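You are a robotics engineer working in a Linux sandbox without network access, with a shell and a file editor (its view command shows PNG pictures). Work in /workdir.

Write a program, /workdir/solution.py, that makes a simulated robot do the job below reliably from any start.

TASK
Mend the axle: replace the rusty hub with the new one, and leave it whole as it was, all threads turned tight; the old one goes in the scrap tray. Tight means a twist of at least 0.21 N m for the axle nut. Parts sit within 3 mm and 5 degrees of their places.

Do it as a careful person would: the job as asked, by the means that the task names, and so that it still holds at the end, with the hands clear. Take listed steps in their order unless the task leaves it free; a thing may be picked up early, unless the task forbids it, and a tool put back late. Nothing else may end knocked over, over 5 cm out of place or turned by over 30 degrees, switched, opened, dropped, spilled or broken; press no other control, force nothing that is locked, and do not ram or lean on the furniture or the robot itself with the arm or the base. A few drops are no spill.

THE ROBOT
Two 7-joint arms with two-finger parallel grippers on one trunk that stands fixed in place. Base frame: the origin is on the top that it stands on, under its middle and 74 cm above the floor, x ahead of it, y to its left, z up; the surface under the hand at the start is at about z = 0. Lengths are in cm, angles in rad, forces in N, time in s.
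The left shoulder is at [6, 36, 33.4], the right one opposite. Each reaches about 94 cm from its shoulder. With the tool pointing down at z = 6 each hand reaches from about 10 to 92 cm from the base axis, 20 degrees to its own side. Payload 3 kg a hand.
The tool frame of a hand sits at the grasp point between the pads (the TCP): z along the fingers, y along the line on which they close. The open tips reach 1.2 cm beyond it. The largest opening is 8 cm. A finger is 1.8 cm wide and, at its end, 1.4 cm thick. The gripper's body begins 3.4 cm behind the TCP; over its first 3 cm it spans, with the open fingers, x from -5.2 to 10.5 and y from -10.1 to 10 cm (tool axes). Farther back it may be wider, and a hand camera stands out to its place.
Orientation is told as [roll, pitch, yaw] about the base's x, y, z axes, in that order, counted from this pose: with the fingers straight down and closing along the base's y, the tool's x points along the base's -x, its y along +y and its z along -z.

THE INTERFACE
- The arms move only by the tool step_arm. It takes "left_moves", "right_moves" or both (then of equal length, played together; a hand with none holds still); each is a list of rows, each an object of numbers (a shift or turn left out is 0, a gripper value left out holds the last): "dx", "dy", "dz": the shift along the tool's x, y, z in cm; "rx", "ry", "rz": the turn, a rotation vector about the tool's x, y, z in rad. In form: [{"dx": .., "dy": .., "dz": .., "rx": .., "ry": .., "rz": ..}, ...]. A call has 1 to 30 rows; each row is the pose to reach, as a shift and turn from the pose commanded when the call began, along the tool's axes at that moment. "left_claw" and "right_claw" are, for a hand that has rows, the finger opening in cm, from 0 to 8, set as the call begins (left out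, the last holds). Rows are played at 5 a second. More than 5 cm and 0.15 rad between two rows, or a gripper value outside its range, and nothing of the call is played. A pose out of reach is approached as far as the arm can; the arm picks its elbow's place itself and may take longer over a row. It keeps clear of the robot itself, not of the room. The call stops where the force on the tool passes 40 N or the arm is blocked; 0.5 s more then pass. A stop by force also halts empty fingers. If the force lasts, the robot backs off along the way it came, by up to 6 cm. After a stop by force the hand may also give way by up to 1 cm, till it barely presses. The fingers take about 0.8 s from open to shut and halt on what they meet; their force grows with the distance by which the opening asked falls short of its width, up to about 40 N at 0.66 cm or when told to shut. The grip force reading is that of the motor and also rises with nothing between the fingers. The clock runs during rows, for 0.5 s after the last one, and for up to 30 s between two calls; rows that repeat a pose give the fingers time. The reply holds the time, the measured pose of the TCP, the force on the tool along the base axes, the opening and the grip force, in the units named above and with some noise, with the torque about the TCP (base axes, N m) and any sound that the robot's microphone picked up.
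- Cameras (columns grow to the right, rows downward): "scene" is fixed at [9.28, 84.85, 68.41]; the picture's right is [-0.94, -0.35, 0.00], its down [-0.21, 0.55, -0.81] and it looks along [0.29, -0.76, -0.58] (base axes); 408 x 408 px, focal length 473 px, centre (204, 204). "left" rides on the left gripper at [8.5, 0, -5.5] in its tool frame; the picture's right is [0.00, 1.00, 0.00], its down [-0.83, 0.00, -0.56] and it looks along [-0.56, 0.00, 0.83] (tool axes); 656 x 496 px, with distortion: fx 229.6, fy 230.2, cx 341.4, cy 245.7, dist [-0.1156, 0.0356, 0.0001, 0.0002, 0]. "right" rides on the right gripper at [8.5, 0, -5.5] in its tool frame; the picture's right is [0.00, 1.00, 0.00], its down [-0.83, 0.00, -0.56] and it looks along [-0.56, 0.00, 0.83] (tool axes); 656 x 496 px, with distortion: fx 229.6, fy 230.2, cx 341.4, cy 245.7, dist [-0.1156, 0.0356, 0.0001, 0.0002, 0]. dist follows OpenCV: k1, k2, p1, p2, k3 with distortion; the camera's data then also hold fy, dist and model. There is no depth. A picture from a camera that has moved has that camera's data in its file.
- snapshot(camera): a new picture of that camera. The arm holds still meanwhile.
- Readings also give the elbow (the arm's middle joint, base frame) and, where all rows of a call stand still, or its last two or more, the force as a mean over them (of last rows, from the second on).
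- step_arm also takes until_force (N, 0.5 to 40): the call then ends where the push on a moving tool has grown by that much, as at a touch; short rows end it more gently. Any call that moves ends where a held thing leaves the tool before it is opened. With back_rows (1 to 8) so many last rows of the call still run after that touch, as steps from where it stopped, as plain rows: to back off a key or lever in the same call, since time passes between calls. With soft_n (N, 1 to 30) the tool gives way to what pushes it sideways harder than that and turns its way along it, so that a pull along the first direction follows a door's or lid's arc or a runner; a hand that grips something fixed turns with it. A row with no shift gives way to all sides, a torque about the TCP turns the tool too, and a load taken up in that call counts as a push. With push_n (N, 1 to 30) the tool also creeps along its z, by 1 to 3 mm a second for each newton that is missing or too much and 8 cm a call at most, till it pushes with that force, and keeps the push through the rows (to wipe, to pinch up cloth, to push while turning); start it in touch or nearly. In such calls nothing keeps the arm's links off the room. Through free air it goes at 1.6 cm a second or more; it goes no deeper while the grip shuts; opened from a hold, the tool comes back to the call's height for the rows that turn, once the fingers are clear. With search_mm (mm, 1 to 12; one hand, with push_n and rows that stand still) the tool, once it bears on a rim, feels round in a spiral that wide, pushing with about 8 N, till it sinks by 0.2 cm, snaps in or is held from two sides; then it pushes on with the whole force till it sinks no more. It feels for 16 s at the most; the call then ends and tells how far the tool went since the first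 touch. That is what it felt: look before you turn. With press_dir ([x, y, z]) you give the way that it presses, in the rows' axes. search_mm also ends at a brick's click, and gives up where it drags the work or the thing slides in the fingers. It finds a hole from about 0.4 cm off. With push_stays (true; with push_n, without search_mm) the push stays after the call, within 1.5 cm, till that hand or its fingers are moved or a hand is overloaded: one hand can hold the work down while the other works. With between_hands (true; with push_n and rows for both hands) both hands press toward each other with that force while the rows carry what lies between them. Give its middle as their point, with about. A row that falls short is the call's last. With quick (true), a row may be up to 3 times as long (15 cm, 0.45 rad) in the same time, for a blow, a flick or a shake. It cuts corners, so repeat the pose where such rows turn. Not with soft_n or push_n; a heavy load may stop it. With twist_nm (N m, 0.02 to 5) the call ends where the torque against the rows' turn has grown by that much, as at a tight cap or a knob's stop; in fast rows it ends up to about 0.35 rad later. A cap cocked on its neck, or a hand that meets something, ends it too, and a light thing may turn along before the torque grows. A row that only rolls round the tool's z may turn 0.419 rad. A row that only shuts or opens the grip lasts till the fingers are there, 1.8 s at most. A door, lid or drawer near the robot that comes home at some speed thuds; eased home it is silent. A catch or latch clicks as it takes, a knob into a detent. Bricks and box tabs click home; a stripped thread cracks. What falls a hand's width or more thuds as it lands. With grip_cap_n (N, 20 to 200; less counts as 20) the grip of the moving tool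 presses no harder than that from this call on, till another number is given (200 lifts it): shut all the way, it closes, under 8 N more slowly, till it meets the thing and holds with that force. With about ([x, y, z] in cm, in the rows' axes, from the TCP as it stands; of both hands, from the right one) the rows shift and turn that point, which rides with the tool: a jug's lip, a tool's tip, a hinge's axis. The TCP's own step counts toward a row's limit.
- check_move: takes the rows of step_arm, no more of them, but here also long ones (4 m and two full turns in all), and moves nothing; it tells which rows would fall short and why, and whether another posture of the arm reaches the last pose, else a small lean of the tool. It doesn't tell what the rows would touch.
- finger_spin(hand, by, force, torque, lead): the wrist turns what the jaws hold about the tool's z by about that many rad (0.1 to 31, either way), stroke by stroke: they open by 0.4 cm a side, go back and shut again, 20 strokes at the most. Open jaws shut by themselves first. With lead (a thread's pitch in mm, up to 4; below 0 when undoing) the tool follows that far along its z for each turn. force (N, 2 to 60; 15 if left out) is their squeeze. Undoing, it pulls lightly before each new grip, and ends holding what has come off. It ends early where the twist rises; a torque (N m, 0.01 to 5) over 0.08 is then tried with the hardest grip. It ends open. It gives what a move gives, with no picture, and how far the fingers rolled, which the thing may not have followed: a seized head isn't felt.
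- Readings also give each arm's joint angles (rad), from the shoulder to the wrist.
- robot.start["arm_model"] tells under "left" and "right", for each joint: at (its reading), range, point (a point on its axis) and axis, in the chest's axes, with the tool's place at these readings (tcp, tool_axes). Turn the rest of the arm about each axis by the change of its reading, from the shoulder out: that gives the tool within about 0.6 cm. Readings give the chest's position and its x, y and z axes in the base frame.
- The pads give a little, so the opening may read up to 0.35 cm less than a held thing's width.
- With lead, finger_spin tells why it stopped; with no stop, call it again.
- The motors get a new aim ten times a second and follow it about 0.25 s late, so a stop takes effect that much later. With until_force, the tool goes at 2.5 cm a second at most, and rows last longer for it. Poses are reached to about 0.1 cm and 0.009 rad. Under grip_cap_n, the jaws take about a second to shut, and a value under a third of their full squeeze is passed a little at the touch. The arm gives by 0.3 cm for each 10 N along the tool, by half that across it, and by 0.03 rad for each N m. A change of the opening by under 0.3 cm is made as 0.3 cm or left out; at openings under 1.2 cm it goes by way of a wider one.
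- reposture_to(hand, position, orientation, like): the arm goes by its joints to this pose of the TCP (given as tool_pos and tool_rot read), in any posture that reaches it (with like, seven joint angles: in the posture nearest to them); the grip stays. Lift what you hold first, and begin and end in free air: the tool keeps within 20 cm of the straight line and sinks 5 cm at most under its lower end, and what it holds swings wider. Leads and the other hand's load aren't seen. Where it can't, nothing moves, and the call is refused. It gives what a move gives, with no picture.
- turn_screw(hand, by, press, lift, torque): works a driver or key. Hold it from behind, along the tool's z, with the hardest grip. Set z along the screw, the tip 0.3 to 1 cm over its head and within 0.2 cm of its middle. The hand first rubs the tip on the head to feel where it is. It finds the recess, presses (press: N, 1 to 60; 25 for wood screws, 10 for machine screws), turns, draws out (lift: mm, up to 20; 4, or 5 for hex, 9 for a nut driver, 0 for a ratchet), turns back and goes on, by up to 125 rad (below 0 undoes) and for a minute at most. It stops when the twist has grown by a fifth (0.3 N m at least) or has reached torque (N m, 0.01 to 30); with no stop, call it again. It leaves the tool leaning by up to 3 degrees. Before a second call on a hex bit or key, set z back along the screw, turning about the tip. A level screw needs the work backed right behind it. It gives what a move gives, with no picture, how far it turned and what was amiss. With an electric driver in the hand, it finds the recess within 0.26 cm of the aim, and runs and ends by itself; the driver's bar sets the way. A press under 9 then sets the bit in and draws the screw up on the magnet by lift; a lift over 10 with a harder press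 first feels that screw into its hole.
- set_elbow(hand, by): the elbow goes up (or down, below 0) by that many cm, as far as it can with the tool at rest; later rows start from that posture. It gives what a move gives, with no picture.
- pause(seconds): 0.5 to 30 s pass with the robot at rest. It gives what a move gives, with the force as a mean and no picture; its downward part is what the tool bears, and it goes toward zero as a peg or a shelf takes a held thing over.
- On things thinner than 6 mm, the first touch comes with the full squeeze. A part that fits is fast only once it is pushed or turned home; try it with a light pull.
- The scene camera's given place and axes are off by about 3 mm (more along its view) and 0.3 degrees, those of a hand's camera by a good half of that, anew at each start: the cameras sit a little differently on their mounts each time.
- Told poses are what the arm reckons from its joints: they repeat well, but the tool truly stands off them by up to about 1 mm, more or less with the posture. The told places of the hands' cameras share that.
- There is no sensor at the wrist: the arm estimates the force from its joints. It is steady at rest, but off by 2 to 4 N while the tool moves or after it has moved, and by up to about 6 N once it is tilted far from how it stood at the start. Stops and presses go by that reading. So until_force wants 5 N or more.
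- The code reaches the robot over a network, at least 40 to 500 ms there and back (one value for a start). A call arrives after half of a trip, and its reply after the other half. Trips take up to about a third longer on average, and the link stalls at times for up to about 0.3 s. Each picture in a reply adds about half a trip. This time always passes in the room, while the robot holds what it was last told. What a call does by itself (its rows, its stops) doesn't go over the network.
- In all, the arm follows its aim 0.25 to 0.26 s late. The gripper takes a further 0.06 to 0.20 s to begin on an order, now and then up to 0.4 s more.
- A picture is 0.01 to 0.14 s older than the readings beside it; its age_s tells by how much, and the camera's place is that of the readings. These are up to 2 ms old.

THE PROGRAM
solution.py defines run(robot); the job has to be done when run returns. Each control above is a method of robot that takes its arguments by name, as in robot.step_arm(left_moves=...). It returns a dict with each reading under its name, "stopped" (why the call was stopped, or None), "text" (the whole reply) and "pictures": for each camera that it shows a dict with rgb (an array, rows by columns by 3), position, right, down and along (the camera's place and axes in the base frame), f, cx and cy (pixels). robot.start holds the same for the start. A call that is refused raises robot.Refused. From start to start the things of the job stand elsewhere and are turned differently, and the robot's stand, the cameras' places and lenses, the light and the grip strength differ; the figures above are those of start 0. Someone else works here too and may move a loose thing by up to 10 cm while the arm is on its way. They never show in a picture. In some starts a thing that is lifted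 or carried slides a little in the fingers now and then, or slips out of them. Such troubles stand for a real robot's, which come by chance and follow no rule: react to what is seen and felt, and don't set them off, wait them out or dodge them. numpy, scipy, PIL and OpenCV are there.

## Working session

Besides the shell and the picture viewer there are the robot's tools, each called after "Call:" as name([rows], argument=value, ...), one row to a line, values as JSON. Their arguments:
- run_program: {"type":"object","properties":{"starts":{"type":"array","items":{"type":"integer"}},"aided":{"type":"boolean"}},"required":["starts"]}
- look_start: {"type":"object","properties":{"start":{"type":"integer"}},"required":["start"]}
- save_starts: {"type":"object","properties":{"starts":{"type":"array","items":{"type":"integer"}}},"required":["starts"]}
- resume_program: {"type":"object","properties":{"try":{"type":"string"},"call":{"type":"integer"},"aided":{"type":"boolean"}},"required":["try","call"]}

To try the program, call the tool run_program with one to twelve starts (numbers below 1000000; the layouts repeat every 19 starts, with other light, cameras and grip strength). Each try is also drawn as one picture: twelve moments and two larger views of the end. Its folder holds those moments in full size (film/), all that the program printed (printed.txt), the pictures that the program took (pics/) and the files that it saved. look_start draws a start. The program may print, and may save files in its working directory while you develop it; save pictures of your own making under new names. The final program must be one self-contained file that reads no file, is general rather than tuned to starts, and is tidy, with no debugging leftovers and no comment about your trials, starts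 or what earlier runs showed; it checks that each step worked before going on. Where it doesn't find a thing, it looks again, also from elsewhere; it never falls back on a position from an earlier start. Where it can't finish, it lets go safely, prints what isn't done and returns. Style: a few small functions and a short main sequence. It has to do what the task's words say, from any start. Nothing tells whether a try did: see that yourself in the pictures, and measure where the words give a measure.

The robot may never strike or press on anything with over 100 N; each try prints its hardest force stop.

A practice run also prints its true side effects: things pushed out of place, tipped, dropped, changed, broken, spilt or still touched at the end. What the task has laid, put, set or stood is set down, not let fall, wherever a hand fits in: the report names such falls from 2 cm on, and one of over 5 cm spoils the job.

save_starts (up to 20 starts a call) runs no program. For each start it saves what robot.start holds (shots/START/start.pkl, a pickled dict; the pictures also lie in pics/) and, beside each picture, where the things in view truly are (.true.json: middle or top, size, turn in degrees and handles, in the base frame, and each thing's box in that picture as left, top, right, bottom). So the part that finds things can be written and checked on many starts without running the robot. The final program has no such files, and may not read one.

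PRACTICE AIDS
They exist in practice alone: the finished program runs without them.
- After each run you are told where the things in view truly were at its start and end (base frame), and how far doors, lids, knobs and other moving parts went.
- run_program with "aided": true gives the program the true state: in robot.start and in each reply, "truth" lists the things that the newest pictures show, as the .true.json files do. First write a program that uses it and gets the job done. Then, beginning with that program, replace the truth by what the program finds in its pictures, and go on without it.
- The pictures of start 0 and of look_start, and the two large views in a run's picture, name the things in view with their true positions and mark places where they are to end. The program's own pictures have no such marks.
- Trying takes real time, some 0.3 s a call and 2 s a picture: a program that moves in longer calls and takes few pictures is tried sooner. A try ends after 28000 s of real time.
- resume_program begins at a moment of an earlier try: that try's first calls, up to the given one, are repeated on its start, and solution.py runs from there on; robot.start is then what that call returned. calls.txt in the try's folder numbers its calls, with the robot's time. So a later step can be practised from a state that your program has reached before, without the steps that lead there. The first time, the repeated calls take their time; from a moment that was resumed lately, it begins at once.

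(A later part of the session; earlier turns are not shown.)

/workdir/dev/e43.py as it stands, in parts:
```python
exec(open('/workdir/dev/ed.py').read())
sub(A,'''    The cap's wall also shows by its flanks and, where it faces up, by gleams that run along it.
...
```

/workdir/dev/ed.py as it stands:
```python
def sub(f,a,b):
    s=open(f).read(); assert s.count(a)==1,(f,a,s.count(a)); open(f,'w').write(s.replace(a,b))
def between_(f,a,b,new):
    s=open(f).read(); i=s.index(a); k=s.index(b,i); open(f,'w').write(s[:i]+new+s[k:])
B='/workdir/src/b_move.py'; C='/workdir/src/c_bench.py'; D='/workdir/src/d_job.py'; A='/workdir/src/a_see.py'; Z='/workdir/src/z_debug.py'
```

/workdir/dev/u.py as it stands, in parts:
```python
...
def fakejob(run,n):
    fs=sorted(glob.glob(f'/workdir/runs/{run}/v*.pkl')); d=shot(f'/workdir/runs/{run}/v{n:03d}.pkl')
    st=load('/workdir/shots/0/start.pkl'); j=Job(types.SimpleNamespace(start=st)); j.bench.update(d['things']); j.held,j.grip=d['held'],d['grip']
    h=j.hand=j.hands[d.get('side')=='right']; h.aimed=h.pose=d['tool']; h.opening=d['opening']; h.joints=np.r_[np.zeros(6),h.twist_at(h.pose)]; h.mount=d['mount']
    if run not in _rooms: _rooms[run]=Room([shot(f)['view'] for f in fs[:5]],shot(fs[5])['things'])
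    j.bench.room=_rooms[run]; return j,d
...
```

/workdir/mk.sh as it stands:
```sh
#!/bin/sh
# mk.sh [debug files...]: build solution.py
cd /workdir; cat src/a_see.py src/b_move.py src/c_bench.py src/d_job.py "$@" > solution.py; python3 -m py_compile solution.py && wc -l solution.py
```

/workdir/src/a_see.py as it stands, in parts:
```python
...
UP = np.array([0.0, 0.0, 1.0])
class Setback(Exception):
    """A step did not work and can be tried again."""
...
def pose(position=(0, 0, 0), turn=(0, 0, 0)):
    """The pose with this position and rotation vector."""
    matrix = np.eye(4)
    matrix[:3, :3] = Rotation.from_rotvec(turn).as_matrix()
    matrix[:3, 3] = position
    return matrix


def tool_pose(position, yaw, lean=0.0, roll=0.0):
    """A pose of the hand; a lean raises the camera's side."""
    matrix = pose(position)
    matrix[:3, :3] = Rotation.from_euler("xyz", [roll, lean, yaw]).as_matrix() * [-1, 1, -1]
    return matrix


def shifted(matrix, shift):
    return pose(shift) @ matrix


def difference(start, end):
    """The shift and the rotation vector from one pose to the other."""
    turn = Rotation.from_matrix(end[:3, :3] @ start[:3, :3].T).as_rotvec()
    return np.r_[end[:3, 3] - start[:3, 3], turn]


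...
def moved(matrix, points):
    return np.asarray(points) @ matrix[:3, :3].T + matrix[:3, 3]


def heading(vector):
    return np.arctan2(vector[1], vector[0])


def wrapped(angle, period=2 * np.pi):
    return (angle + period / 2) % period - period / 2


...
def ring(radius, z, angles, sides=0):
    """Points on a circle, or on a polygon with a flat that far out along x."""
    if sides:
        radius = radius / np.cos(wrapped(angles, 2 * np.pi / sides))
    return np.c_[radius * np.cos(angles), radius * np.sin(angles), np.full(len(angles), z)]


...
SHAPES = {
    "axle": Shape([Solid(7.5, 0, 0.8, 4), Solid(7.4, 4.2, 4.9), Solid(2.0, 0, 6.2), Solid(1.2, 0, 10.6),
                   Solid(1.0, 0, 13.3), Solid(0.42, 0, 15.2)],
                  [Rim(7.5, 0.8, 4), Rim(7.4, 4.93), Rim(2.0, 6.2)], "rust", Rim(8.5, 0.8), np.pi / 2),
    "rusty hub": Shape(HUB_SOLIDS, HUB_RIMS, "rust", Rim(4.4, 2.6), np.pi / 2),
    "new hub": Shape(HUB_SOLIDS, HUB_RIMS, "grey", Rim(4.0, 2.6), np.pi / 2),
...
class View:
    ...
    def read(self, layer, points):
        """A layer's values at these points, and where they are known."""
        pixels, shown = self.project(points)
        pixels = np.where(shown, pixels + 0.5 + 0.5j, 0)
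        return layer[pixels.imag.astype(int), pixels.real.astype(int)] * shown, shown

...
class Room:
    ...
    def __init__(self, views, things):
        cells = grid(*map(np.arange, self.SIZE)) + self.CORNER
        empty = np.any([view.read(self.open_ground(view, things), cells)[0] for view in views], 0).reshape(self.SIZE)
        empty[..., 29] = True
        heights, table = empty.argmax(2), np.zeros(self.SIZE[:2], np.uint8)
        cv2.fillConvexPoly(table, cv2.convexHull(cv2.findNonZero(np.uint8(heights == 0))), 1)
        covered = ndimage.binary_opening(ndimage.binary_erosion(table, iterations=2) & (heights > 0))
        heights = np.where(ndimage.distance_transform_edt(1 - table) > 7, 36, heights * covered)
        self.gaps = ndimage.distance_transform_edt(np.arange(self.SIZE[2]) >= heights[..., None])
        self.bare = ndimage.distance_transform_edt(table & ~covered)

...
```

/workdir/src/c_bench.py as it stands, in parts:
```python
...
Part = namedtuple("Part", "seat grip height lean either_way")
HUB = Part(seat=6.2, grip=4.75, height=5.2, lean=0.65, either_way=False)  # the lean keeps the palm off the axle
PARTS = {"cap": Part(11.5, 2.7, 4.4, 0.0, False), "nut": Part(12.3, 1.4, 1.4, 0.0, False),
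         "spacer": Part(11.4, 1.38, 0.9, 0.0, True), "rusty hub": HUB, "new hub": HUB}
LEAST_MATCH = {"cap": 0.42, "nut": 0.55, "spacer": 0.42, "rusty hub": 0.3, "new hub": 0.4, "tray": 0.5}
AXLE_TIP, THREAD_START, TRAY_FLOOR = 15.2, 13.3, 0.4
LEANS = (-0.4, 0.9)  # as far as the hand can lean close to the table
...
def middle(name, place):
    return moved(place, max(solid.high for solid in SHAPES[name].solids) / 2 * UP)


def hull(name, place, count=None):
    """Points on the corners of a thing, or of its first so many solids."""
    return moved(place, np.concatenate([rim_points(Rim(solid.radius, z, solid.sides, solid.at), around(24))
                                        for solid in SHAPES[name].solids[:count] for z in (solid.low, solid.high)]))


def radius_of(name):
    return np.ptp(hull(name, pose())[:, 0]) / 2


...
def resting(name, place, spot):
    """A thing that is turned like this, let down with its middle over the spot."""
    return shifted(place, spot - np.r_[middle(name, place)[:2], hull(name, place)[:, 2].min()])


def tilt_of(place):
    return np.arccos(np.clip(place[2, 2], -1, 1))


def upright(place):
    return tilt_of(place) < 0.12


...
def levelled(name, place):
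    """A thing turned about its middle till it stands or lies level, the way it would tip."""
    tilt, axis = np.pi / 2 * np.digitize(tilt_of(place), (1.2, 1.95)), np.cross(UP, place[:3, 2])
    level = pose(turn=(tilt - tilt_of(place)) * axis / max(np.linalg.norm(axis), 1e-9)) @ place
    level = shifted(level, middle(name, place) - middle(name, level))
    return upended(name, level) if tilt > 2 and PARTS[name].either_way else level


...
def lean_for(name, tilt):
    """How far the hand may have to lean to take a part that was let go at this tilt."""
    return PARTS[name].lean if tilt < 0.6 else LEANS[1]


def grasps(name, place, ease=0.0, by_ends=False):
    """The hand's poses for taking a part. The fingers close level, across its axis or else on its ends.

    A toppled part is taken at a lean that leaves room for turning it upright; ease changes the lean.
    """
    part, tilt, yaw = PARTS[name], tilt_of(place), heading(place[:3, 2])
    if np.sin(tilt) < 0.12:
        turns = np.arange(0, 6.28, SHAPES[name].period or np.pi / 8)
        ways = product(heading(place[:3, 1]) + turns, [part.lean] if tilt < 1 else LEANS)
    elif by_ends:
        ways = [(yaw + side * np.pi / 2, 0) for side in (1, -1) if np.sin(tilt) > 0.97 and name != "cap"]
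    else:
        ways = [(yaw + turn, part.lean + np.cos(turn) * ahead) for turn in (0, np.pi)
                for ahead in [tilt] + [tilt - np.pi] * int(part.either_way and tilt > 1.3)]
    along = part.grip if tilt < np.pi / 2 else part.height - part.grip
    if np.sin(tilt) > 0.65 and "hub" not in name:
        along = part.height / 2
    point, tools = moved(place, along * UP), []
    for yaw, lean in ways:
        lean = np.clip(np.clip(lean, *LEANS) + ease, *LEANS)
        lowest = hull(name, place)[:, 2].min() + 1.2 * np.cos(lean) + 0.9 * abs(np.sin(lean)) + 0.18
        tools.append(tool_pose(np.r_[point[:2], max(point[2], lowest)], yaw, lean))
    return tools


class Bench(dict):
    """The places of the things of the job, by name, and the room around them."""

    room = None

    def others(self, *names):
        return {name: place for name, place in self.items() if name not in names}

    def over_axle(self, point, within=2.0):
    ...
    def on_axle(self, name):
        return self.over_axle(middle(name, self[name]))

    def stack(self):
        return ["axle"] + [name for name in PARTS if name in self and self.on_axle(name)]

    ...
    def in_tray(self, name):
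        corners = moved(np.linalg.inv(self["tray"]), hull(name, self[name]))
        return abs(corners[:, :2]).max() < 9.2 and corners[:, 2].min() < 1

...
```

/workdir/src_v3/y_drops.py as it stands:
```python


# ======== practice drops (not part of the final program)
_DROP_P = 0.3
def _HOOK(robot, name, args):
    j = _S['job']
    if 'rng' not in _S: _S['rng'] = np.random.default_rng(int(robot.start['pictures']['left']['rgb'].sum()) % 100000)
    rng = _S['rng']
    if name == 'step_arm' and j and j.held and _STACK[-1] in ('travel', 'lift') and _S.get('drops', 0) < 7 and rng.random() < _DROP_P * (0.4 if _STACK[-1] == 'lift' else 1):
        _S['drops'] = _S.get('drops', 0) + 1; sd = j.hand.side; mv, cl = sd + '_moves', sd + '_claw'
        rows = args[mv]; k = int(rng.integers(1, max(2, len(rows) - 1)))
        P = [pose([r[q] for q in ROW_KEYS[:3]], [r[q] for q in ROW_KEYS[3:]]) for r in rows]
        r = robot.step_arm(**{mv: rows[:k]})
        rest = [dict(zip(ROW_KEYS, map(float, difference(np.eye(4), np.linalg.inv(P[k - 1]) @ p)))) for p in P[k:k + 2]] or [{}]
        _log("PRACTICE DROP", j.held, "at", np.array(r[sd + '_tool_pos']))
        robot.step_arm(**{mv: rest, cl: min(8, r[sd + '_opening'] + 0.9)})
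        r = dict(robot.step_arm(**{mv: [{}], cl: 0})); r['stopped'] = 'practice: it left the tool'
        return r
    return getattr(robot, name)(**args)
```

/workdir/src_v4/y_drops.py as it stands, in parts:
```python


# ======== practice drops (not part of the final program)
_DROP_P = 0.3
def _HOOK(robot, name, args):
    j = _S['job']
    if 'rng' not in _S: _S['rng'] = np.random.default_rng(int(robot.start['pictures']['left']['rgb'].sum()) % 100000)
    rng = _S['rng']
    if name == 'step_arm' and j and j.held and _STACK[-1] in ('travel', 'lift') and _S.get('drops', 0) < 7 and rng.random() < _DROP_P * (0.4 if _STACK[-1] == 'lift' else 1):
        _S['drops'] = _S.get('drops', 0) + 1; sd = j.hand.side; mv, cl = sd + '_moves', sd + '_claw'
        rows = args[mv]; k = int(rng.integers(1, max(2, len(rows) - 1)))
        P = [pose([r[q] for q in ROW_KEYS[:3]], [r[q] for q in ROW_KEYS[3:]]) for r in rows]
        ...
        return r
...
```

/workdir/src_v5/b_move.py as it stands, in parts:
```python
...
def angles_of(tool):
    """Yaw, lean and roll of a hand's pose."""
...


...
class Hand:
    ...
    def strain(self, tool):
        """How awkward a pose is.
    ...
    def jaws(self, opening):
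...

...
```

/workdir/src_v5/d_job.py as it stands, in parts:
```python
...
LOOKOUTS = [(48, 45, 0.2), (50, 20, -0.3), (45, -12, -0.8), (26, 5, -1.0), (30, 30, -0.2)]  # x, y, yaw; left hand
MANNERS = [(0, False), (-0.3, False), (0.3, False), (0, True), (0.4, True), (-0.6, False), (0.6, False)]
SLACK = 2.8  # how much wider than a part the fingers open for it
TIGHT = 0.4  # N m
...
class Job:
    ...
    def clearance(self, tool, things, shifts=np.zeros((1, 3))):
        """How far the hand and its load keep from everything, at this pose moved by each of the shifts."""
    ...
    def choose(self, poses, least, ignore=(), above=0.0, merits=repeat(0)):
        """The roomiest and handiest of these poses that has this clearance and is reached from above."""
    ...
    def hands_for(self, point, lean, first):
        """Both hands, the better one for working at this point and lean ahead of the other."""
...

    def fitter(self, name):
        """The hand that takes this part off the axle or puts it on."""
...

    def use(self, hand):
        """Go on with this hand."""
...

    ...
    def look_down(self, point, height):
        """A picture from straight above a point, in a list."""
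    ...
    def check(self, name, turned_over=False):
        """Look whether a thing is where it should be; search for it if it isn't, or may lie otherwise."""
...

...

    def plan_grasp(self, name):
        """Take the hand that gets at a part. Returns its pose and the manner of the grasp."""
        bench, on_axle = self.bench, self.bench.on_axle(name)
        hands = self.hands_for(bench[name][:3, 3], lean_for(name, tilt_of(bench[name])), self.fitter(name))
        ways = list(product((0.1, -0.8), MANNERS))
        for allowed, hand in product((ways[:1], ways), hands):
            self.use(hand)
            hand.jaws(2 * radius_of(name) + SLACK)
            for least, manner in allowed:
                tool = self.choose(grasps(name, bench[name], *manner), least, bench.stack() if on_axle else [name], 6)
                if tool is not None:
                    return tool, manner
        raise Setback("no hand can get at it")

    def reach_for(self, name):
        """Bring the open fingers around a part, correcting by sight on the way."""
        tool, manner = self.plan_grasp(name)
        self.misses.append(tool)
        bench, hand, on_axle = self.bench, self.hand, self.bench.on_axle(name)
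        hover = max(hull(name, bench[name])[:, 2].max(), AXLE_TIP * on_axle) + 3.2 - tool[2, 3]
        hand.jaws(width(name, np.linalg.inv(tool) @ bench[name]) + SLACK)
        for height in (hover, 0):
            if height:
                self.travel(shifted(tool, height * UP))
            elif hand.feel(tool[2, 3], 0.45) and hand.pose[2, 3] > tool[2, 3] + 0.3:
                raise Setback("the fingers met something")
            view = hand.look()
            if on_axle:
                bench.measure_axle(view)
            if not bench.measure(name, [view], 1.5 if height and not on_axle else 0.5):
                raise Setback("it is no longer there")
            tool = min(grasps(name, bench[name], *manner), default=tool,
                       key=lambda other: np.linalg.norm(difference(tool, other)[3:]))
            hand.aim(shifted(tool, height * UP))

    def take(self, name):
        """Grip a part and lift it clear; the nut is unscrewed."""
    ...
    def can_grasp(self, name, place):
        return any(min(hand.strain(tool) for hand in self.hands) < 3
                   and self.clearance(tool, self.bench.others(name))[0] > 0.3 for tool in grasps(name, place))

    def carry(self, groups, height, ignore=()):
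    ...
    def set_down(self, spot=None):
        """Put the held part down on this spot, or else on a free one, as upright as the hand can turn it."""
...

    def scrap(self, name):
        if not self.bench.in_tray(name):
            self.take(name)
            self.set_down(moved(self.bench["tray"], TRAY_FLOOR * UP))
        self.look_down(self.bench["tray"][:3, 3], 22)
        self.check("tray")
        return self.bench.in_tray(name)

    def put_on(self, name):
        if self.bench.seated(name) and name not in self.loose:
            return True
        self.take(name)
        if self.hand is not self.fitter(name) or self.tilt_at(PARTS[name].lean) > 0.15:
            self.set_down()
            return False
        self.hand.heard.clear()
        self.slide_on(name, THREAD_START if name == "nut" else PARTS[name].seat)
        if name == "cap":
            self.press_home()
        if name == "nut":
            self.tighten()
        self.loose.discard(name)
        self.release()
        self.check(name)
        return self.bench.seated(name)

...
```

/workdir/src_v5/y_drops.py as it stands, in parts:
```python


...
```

```bash
cd /workdir && grep -l "find tray" runs/*/log.txt | head; ls runs/037_start14; cat > dev/e50.py <<'EOF'
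exec(open('/workdir/dev/ed.py').read())
between_(C,'def grasps(','class Bench(','''def closing_lines(name, place):
    """The directions in which the fingers can close on a part: across its axis, or else on its ends."""
    axis, slope = place[:3, 2], np.sin(tilt_of(place))
    if slope < (0.7 if "hub" in name else 0.12):
        lines = ring(1, 0, np.arange(0, 6.28, SHAPES[name].period or np.pi / 8)) @ place[:3, :3].T
        return lines if "hub" in name else lines * [1, 1, 0]
    across = np.cross(UP, axis) / slope
    return [across, -across] + [axis, -axis] * int(slope > 0.97 and name in ("nut", "spacer"))


def grasps(name, place):
    """The hand's poses for taking a part, and their merits.

    The best are those from which it can be fitted at once, then those from which it can be turned most nearly upright.
    """
    part, tilt, axis, tools, merits = PARTS[name], tilt_of(place), place[:3, 2], [], []
    along = part.grip if tilt < np.pi / 2 else part.height - part.grip
    point = moved(place, (part.height / 2 if np.sin(tilt) > 0.65 and "hub" not in name else along) * UP)
    bottom, period = hull(name, place)[:, 2].min(), np.pi if part.either_way else 2 * np.pi
    for line in closing_lines(name, place):
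        plumb = tool_pose(point, heading(line) - np.pi / 2, 0, np.arcsin(line[2]))
        ahead = np.arctan2(-axis @ plumb[:3, 0], -axis @ plumb[:3, 2])
        fitting = np.clip(wrapped(part.lean + ahead, period), *LEANS)
        for lean in (fitting, *np.linspace(*LEANS, 6)):
            tip = 1.2 * np.cos(lean) + 0.9 * abs(np.sin(lean))
            tools.append(shifted(plumb @ pose(turn=(0, lean, 0)), max(0, bottom + tip + 0.18 - point[2]) * UP))
            askew = abs(wrapped(lean - ahead - np.mean(LEANS), period)) - np.ptp(LEANS) / 2
            askew = np.pi / 2 if abs(line @ axis) > 0.5 else max(askew, 0)
            merits.append(-8 * askew - 4 * (abs(wrapped(lean - ahead - part.lean, period)) > 0.001) - 5 * abs(line[2]))
    return tools, merits - np.max(merits)


''')
sub(C,'''HUB = Part(seat=6.2, grip=4.75, height=5.2, lean=0.65, either_way=False)  # the lean keeps the palm off the axle
PARTS = {"cap": Part(11.5, 2.7, 4.4, 0.0, False), "nut": Part(12.3, 1.4, 1.4, 0.0, False),
         "spacer": Part(11.4, 1.38, 0.9, 0.0, True), "rusty hub": HUB, "new hub": HUB}''',
'''HUB = Part(seat=6.2, grip=4.75, height=5.2, lean=0.65, either_way=False)  # the lean keeps the palm off the axle
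PARTS = {"cap": Part(11.5, 2.7, 4.4, 0.0, False), "nut": Part(12.3, 1.4, 1.4, 0.0, False),
         "spacer": Part(11.4, 1.38, 0.9, 0.0, True), "rusty hub": HUB._replace(either_way=True), "new hub": HUB}''')
sub(C,'if tilt > 2 and PARTS[name].either_way else level','if tilt > 2 and name == "spacer" else level')
between_(D,'    def plan_grasp(','    def reach_for(','''    def plan_grasp(self, name):
        """Take the hand that gets at a part with the most room to spare. Returns its pose for the grasp."""
        bench = self.bench
        hands = self.hands_for(bench[name][:3, 3], lean_for(name, tilt_of(bench[name])), self.fitter(name))
        tools, merits = grasps(name, bench[name])
        for least, hand in product((0.1, -0.8, -3.5), hands):
            self.use(hand)
            hand.jaws(2 * radius_of(name) + SLACK)
            tool = self.choose(tools, least, bench.stack() if bench.on_axle(name) else [name], 6, merits)
            if tool is not None:
                return tool
        raise Setback("no hand can get at it")

''')
sub(D,'tool, manner = self.plan_grasp(name)','tool = self.plan_grasp(name)')
sub(D,'''            tool = min(grasps(name, bench[name], *manner), default=tool,
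                       key=lambda other: np.linalg.norm(difference(tool, other)[3:]))
''','''            tool = min(grasps(name, bench[name])[0], key=lambda other: np.linalg.norm(difference(tool, other)[3:]))
''')
sub(D,'''MANNERS = [(0, False), (-0.3, False), (0.3, False), (0, True), (0.4, True), (-0.6, False), (0.6, False)]
''','')
sub(D,'''        return any(min(hand.strain(tool) for hand in self.hands) < 3
                   and self.clearance(tool, self.bench.others(name))[0] > 0.3 for tool in grasps(name, place))
''','''        return any(merit > -0.5 and min(hand.strain(tool) for hand in self.hands) < 3
                   and self.clearance(tool, self.bench.others(name))[0] > 0.3 for tool, merit in zip(*grasps(name, place)))
''')
between_(D,'    def scrap(','    def put_on(','''    def scrap(self, name):
        self.look_down(self.bench["tray"][:3, 3], 22)
        self.check("tray")
        if self.bench.in_tray(name):
            return True
        self.take(name)
        self.set_down(moved(self.bench["tray"], TRAY_FLOOR * UP))
        return False

''')
sub(A,'''        covered = ndimage.binary_opening(ndimage.binary_erosion(table, iterations=2) & (heights > 0))
''','''        inner = ndimage.binary_erosion(table, iterations=2)
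        covered = ndimage.binary_opening(inner & (heights > 0))
''')
sub(A,'self.bare = ndimage.distance_transform_edt(table & ~covered)','self.bare = ndimage.distance_transform_edt(inner & ~covered)')
EOF
python3 dev/e50.py && ./mk.sh && cat > dev/t47.py <<'EOF'
exec(open('/workdir/dev/u.py').read())
old={}; exec(''.join(open(f'/workdir/src_v5/{n}.py').read() for n in ('a_see','b_move','c_bench','d_job')),old)
for name in PARTS:
  for tilt in (0,0.05,0.3,0.6,1.0,np.pi/2,2.7,np.pi):
    place=resting(name,pose(turn=0.7*UP)@pose(turn=(0,tilt,0))@pose(turn=0.3*UP),np.array([50,0,0.]))
    t0=time.time(); T,M=grasps(name,place); dt=time.time()-t0
    best=[t for t,m in zip(T,M) if m>-0.5]; O=old['grasps'](name,place)
    d=max(min(np.linalg.norm(difference(o,t)) for t in best) for o in O)
    print(name,round(tilt,2),len(T),len(best),len(O),f'{d:.2f} {dt*1000:.0f}ms',sorted({tuple(map(float,angles_of(t)[1:].round(2))) for t in best})[:4],sorted({tuple(map(float,angles_of(t)[1:].round(2))) for t in O})[:4])
EOF
python3 dev/t47.py
```

```text
runs/025_start47/log.txt
runs/027_start59/log.txt
runs/027_start60/log.txt
runs/027_start62/log.txt
calls.txt
film
film.png
log.txt
pics
printed.txt
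solution.py
v004.pkl
v007.pkl
v010.pkl
v013.pkl
v016.pkl
v018.pkl
v020.pkl
v023.pkl
v025.pkl
v027.pkl
v031.pkl
v034.pkl
v040.pkl
v045.pkl
v049.pkl
v052.pkl
v064.pkl
v069.pkl
v074.pkl
v077.pkl
v091.pkl
v097.pkl
v099.pkl
v102.pkl
v104.pkl
v106.pkl
v109.pkl
v112.pkl
v115.pkl
v122.pkl
v125.pkl
v139.pkl
v142.pkl
v145.pkl
v148.pkl
v151.pkl
v154.pkl
v157.pkl
v165.pkl
v168.pkl
v171.pkl
v174.pkl
v182.pkl
v190.pkl
v193.pkl
v196.pkl
v199.pkl
v207.pkl
v216.pkl
v219.pkl
v222.pkl
v226.pkl
v238.pkl
v247.pkl
v250.pkl
v253.pkl
v256.pkl
v270.pkl
v278.pkl
v281.pkl
v284.pkl
v287.pkl
v295.pkl
v299.pkl
v302.pkl
v305.pkl
v308.pkl
v321.pkl
v324.pkl
v327.pkl
v330.pkl
1290 solution.py
cap 0 112 16 16 0.00 12ms [(0.0, 0.0)] [(0.0, 0.0)]
cap 0.05 112 16 16 0.05 4ms [(-0.05, 0.0), (-0.04, 0.0), (-0.03, 0.0), (-0.02, 0.0)] [(0.0, 0.0)]
cap 0.3 14 2 2 0.00 1ms [(-0.3, 0.0), (0.3, 0.0)] [(-0.3, 0.0), (0.3, 0.0)]
cap 0.6 14 1 2 3.14 1ms [(0.6, 0.0)] [(-0.4, 0.0), (0.6, 0.0)]
cap 1.0 14 6 2 0.00 1ms [(-0.4, 0.0), (-0.14, 0.0), (0.64, -0.0), (0.9, -0.0)] [(-0.4, 0.0), (0.9, -0.0)]
cap 1.57 14 4 2 0.00 1ms [(-0.4, 0.0), (0.9, -0.0)] [(-0.4, 0.0), (0.9, -0.0)]
cap 2.7 14 4 2 0.00 1ms [(-0.4, 0.0), (0.9, -0.0)] [(-0.4, 0.0), (0.9, -0.0)]
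cap 3.14 112 48 32 0.00 4ms [(-0.4, 0.0), (0.9, 0.0)] [(-0.4, 0.0), (0.9, 0.0)]
nut 0 42 6 6 0.00 2ms [(0.0, 0.0)] [(0.0, 0.0)]
nut 0.05 42 6 6 0.05 2ms [(-0.05, 0.0), (-0.03, 0.0), (-0.01, 0.0), (0.01, -0.0)] [(0.0, 0.0)]
nut 0.3 14 2 2 0.00 1ms [(-0.3, 0.0), (0.3, 0.0)] [(-0.3, 0.0), (0.3, 0.0)]
nut 0.6 14 1 2 3.14 1ms [(0.6, 0.0)] [(-0.4, 0.0), (0.6, 0.0)]
nut 1.0 14 6 2 0.00 1ms [(-0.4, 0.0), (-0.14, 0.0), (0.64, -0.0), (0.9, -0.0)] [(-0.4, 0.0), (0.9, -0.0)]
nut 1.57 28 4 2 0.00 1ms [(-0.4, 0.0), (0.9, -0.0)] [(-0.4, 0.0), (0.9, -0.0)]
nut 2.7 14 4 2 0.00 1ms [(-0.4, 0.0), (0.9, -0.0)] [(-0.4, 0.0), (0.9, -0.0)]
nut 3.14 42 18 12 0.00 2ms [(-0.4, 0.0), (0.9, 0.0)] [(-0.4, 0.0), (0.9, 0.0)]
spacer 0 112 16 16 0.00 4ms [(0.0, 0.0)] [(0.0, 0.0)]
spacer 0.05 112 16 16 0.05 4ms [(-0.05, 0.0), (-0.04, -0.0), (-0.03, 0.0), (-0.02, 0.0)] [(0.0, 0.0)]
spacer 0.3 14 2 2 0.00 1ms [(-0.3, -0.0), (0.3, -0.0)] [(-0.3, 0.0), (0.3, 0.0)]
spacer 0.6 14 1 2 3.14 1ms [(0.6, 0.0)] [(-0.4, 0.0), (0.6, 0.0)]
spacer 1.0 14 6 2 0.00 1ms [(-0.4, 0.0), (-0.14, 0.0), (0.64, -0.0), (0.9, -0.0)] [(-0.4, 0.0), (0.9, -0.0)]
spacer 1.57 28 6 4 0.00 1ms [(-0.4, 0.0), (0.9, -0.0)] [(-0.4, -0.0), (0.9, -0.0)]
spacer 2.7 14 1 4 3.14 1ms [(0.44, 0.0)] [(-0.4, -0.0), (0.44, 0.0), (0.9, -0.0)]
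spacer 3.14 112 16 32 0.93 4ms [(0.0, 0.0)] [(-0.4, 0.0), (0.9, 0.0)]
rusty hub 0 28 4 4 0.00 2ms [(0.65, 0.0)] [(0.65, 0.0)]
rusty hub 0.05 28 4 4 0.05 1ms [(0.6, -0.02), (0.63, 0.06), (0.66, -0.06), (0.7, 0.02)] [(0.65, 0.0)]
rusty hub 0.3 28 1 2 2.84 1ms [(0.36, -0.09)] [(0.35, 0.0), (0.9, -0.0)]
rusty hub 0.6 28 1 2 2.85 1ms [(0.07, -0.17)] [(0.05, 0.0), (0.9, -0.0)]
rusty hub 1.0 14 1 2 3.14 1ms [(-0.35, 0.0)] [(-0.35, 0.0), (0.9, -0.0)]
rusty hub 1.57 14 6 2 0.00 1ms [(-0.4, 0.0), (0.9, -0.0)] [(-0.4, 0.0), (0.9, -0.0)]
rusty hub 2.7 28 1 2 2.92 1ms [(0.22, 0.13)] [(-0.4, 0.0), (0.9, -0.0)]
rusty hub 3.14 28 4 8 1.05 1ms [(0.65, -0.0)] [(-0.4, 0.0), (0.9, 0.0)]
new hub 0 28 4 4 0.00 1ms [(0.65, 0.0)] [(0.65, 0.0)]
new hub 0.05 28 4 4 0.05 1ms [(0.6, -0.02), (0.63, 0.06), (0.66, -0.06), (0.7, 0.02)] [(0.65, 0.0)]
new hub 0.3 28 1 2 2.84 1ms [(0.36, -0.09)] [(0.35, 0.0), (0.9, -0.0)]
new hub 0.6 28 1 2 2.85 1ms [(0.07, -0.17)] [(0.05, 0.0), (0.9, -0.0)]
new hub 1.0 14 1 2 3.14 1ms [(-0.35, 0.0)] [(-0.35, 0.0), (0.9, -0.0)]
new hub 1.57 14 4 2 0.00 1ms [(-0.4, 0.0), (0.9, -0.0)] [(-0.4, 0.0), (0.9, -0.0)]
new hub 2.7 28 3 2 0.30 1ms [(-0.4, -0.14), (0.89, 0.2)] [(-0.4, 0.0), (0.9, -0.0)]
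new hub 3.14 28 12 8 0.00 1ms [(-0.4, -0.0), (0.9, -0.0)] [(-0.4, 0.0), (0.9, 0.0)]
```

```bash
cd /workdir && for r in 025_start47 027_start59 027_start60 027_start62; do grep -B1 "> find tray" runs/$r/log.txt | head -2 | cut -c1-200; grep "< find tray" runs/$r/log.txt | head -1| cut -c1-200; done; cat > dev/t43.py <<'EOF'
exec(open('/workdir/dev/u.py').read())
def last_state(run,pat):
    L=open(f'/workdir/runs/{run}/log.txt').read().split('\n'); i=next(i for i,l in enumerate(L) if pat in l); n=int(L[i].split()[0])
    ns=[int(f[-7:-4]) for f in sorted(glob.glob(f'/workdir/runs/{run}/v*.pkl'))]
    return next(k for k in ns if k>n), [k for k in ns if k<=n][-3:]
for s,name,pat in ((13,'spacer','no hand can'),(15,'nut','no hand can'),(22,'nut','no hand can'),(28,'nut','no hand can'),(14,'rusty hub','fingers met'),(14,'rusty hub','no hand can')):
    run=f'037_start{s}'; n,prev=last_state(run,pat); j,d=fakejob(run,n); b=j.bench
    if name not in b: print(s,'missing'); continue
    print('==',s,n,name,middle(name,b[name]),np.degrees(tilt_of(b[name])).round(),{k:b[k][:3,3].round().tolist() for k in b if k!=name and b[k][2,3]<1})
    for h in j.hands:
        j.hand=h; h.opening=min(8,2*radius_of(name)+SLACK); h.joints=np.zeros(7); best=[]
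        for t,m in zip(*grasps(name,b[name])):
            g=j.clearance(t,b.others(name))[0]
            best.append((round(m+min(g,2.5)+4*min(g,0)-h.strain(t),1),g.round(1),round(m,1),round(h.strain(t),1),*angles_of(t).round(1)))
        best=sorted(set(best),reverse=True); print(h.side,[tuple(map(float,x)) for x in best][:4])
EOF
python3 dev/t43.py
```

```text
 87  306.7     measure tray False m=0.00 at [19.83 -9.96  0.3 ] yaw 59 tilt 0 ERR [-0.07  0.14 -1.5 ] true tilt 0 yaw -121.0
 87  306.7     > find tray 
 93  314.6     < find tray None at [ 19.95 -10.16   0.21] yaw 59 tilt 0 ERR [ 0.05 -0.06 -1.59] true tilt 0 yaw -121.0 cpu 12
 81  354.9     measure tray False m=0.27 at [ 42.52 -19.57   1.86] yaw 34 tilt 0 ERR [0.22 0.33 0.06] true tilt 0 yaw -56.0
 81  354.9     > find tray 
 94  376.6     < find tray None at [ 42.32 -19.96   1.69] yaw 34 tilt 0 ERR [ 0.02 -0.06 -0.11] true tilt 0 yaw -56.0 cpu 14
 95  347.1     measure tray False m=0.00 at [ 41.24 -12.42   1.61] yaw 84 tilt 0 ERR [-0.16 -0.02 -0.19] true tilt 0 yaw -96.0
 95  347.1     > find tray 
108  367.4     < find tray None at [ 41.33 -12.46   1.77] yaw 84 tilt 0 ERR [-0.07 -0.06 -0.03] true tilt 0 yaw -96.0 cpu 16
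106  405.1     measure tray False m=0.00 at [ 24.34 -17.25   1.74] yaw 80 tilt 0 ERR [ 0.14 -0.05  1.34] true tilt None yaw -100.0
106  405.1     > find tray 
119  426.9     < find tray None at [ 24.23 -17.11   1.7 ] yaw 80 tilt 0 ERR [ 0.03  0.09 -0.1 ] true tilt 0 yaw -100.0 cpu 18
== 13 311 spacer [41.65 22.14  0.51] 0.0 {'tray': [24.0, -14.0, 0.0], 'axle': [35.0, 9.0, 0.0], 'nut': [46.0, -19.0, 0.0], 'cap': [41.0, -8.0, 0.0], 'rusty hub': [24.0, -14.0, 0.0]}
left [(-9.9, -1.7, 0.0, 1.7, -0.0, 0.0, -0.0), (-11.5, -0.9, -4.0, 2.9, -0.0, -0.1, 0.0), (-13.9, -2.4, 0.0, 1.9, 0.4, 0.0, -0.0), (-15.1, -1.6, -4.0, 2.9, 0.4, -0.1, 0.0)]
right [(-9.0, -1.7, 0.0, 0.7, -0.0, 0.0, -0.0), (-9.3, -0.9, -4.0, 0.7, -0.0, -0.1, 0.0), (-12.4, -2.4, 0.0, 0.4, 0.4, 0.0, -0.0), (-12.7, -1.5, -4.0, 1.3, 0.4, -0.4, 0.0)]
== 15 223 nut [40.3  12.06  1.62] 0.0 {'tray': [41.0, -23.0, -0.0], 'new hub': [30.0, 25.0, 1.0], 'axle': [35.0, 4.0, -0.0], 'cap': [24.0, -12.0, -0.0]}
left [(-16.3, -3.0, 0.0, 1.3, -0.1, 0.0, 0.0), (-19.7, -3.4, 0.0, 2.7, 3.1, -0.0, 0.0), (-20.1, -3.1, -4.0, 0.4, -0.1, 0.1, 0.0), (-21.3, -3.0, -4.0, 2.4, -0.1, -0.1, -0.0)]
right [(-15.8, -3.0, 0.0, 0.7, -0.1, 0.0, 0.0), (-18.5, -3.4, 0.0, 1.5, 3.1, -0.0, 0.0), (-19.6, -3.0, -4.0, 0.7, -0.1, -0.1, -0.0), (-20.4, -3.1, -4.0, 0.7, -0.1, 0.1, 0.0)]
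== 22 527 nut [42.6  -3.73  1.39] 90.0 {'rusty hub': [41.0, -12.0, 0.0], 'tray': [41.0, -12.0, -0.0], 'axle': [30.0, 9.0, 0.0], 'cap': [24.0, -11.0, -0.0]}
left [(-7.7, -0.9, -2.1, 1.2, -1.4, -0.1, 0.0), (-7.9, -1.0, 0.0, 3.1, -1.4, -0.4, -0.0), (-10.7, -1.2, -4.2, 0.4, -1.4, 0.1, 0.0), (-14.5, -1.6, -6.2, 0.4, -1.4, 0.4, 0.0)]
right [(-6.5, -1.2, -0.0, 0.7, 1.7, 0.9, -0.0), (-7.8, -1.0, -2.1, 0.7, 1.7, 0.6, 0.0), (-8.5, -1.0, 0.0, 3.8, -1.4, -0.4, -0.0), (-9.6, -0.9, -4.2, 0.7, 1.7, 0.4, 0.0)]
== 28 337 nut [44.13 13.34  0.72] 0.0 {'tray': [20.0, -10.0, 0.0], 'rusty hub': [20.0, -10.0, 0.0], 'axle': [30.0, 19.0, 0.0], 'cap': [38.0, 2.0, 0.0]}
left [(-13.2, -1.6, -4.0, 1.0, -1.9, 0.9, 0.0), (-15.1, -2.8, 0.0, 1.2, 0.2, 0.0, 0.0), (-15.4, -2.1, -4.0, 1.0, -1.9, 0.6, 0.0), (-16.1, -2.0, -4.0, 2.2, 0.2, -0.1, -0.0)]
right [(-14.4, -2.8, 0.0, 0.5, 0.2, 0.0, 0.0), (-14.5, -2.0, -4.0, 0.5, 0.2, -0.1, -0.0), (-15.3, -1.9, -4.0, 1.9, 0.2, -0.4, 0.0), (-18.6, -3.7, 0.0, 0.2, 1.2, 0.0, 0.0)]
== 14 154 rusty hub [35.92 -6.08  3.32] 13.0 {'new hub': [38.0, 27.0, 0.0], 'tray': [32.0, -20.0, -0.0], 'axle': [35.0, 9.0, 0.0], 'nut': [38.0, 56.0, 0.0], 'cap': [47.0, -8.0, -0.0], 'spacer': [17.0, -8.0, 0.0]}
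left [(1.7, 1.7, -0.0, 0.0, -0.9, 0.4, -0.1), (0.3, 1.8, -0.4, 1.1, -2.3, 0.5, 0.2), (-2.3, 1.7, -4.0, 0.0, -0.9, 0.4, -0.1), (-2.4, 1.7, -4.0, 0.1, -0.8, 0.1, -0.1)]
right [(-0.3, 1.7, -0.0, 2.0, -0.9, 0.4, -0.1), (-2.7, 1.7, -4.4, 0.0, 0.7, 0.1, -0.2), (-3.4, 1.7, -4.0, 1.0, 2.3, -0.1, 0.1), (-3.4, 1.6, -4.0, 1.1, 2.3, 0.1, 0.1)]
== 14 295 rusty hub [35.98 -6.25  3.31] 14.0 {'new hub': [38.0, 27.0, 0.0], 'tray': [32.0, -20.0, -0.0], 'axle': [35.0, 9.0, 0.0], 'nut': [38.0, 56.0, 0.0], 'cap': [47.0, -8.0, -0.0], 'spacer': [17.0, -8.0, 0.0]}
left [(1.7, 1.7, 0.0, 0.0, -0.9, 0.4, -0.1), (0.1, 1.8, -0.5, 1.3, -2.3, 0.5, 0.2), (-2.4, 1.7, -4.0, 0.0, -0.9, 0.4, -0.1), (-2.4, 1.6, -4.0, 0.1, -0.9, 0.1, -0.1)]
right [(-0.4, 1.7, 0.0, 2.1, -0.9, 0.4, -0.1), (-2.8, 1.7, -4.5, 0.1, 0.7, 0.1, -0.2), (-3.4, 1.6, -4.0, 1.0, 2.3, -0.1, 0.1), (-3.5, 1.6, -4.0, 1.1, 2.3, 0.1, 0.1)]
```

```bash
cd /workdir && ls -d runs/037* | tr '\n' ' '; ./mk.sh src/z_debug.py src/y_drops.py; df -h /workdir | tail -1
```

```text
runs/037_start12 runs/037_start13 runs/037_start14 runs/037_start15 runs/037_start16 runs/037_start17 runs/037_start18 runs/037_start20 runs/037_start22 runs/037_start24 runs/037_start26 runs/037_start28 1380 solution.py
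/dev/vda        252G  7.8G   74G  10% /
```

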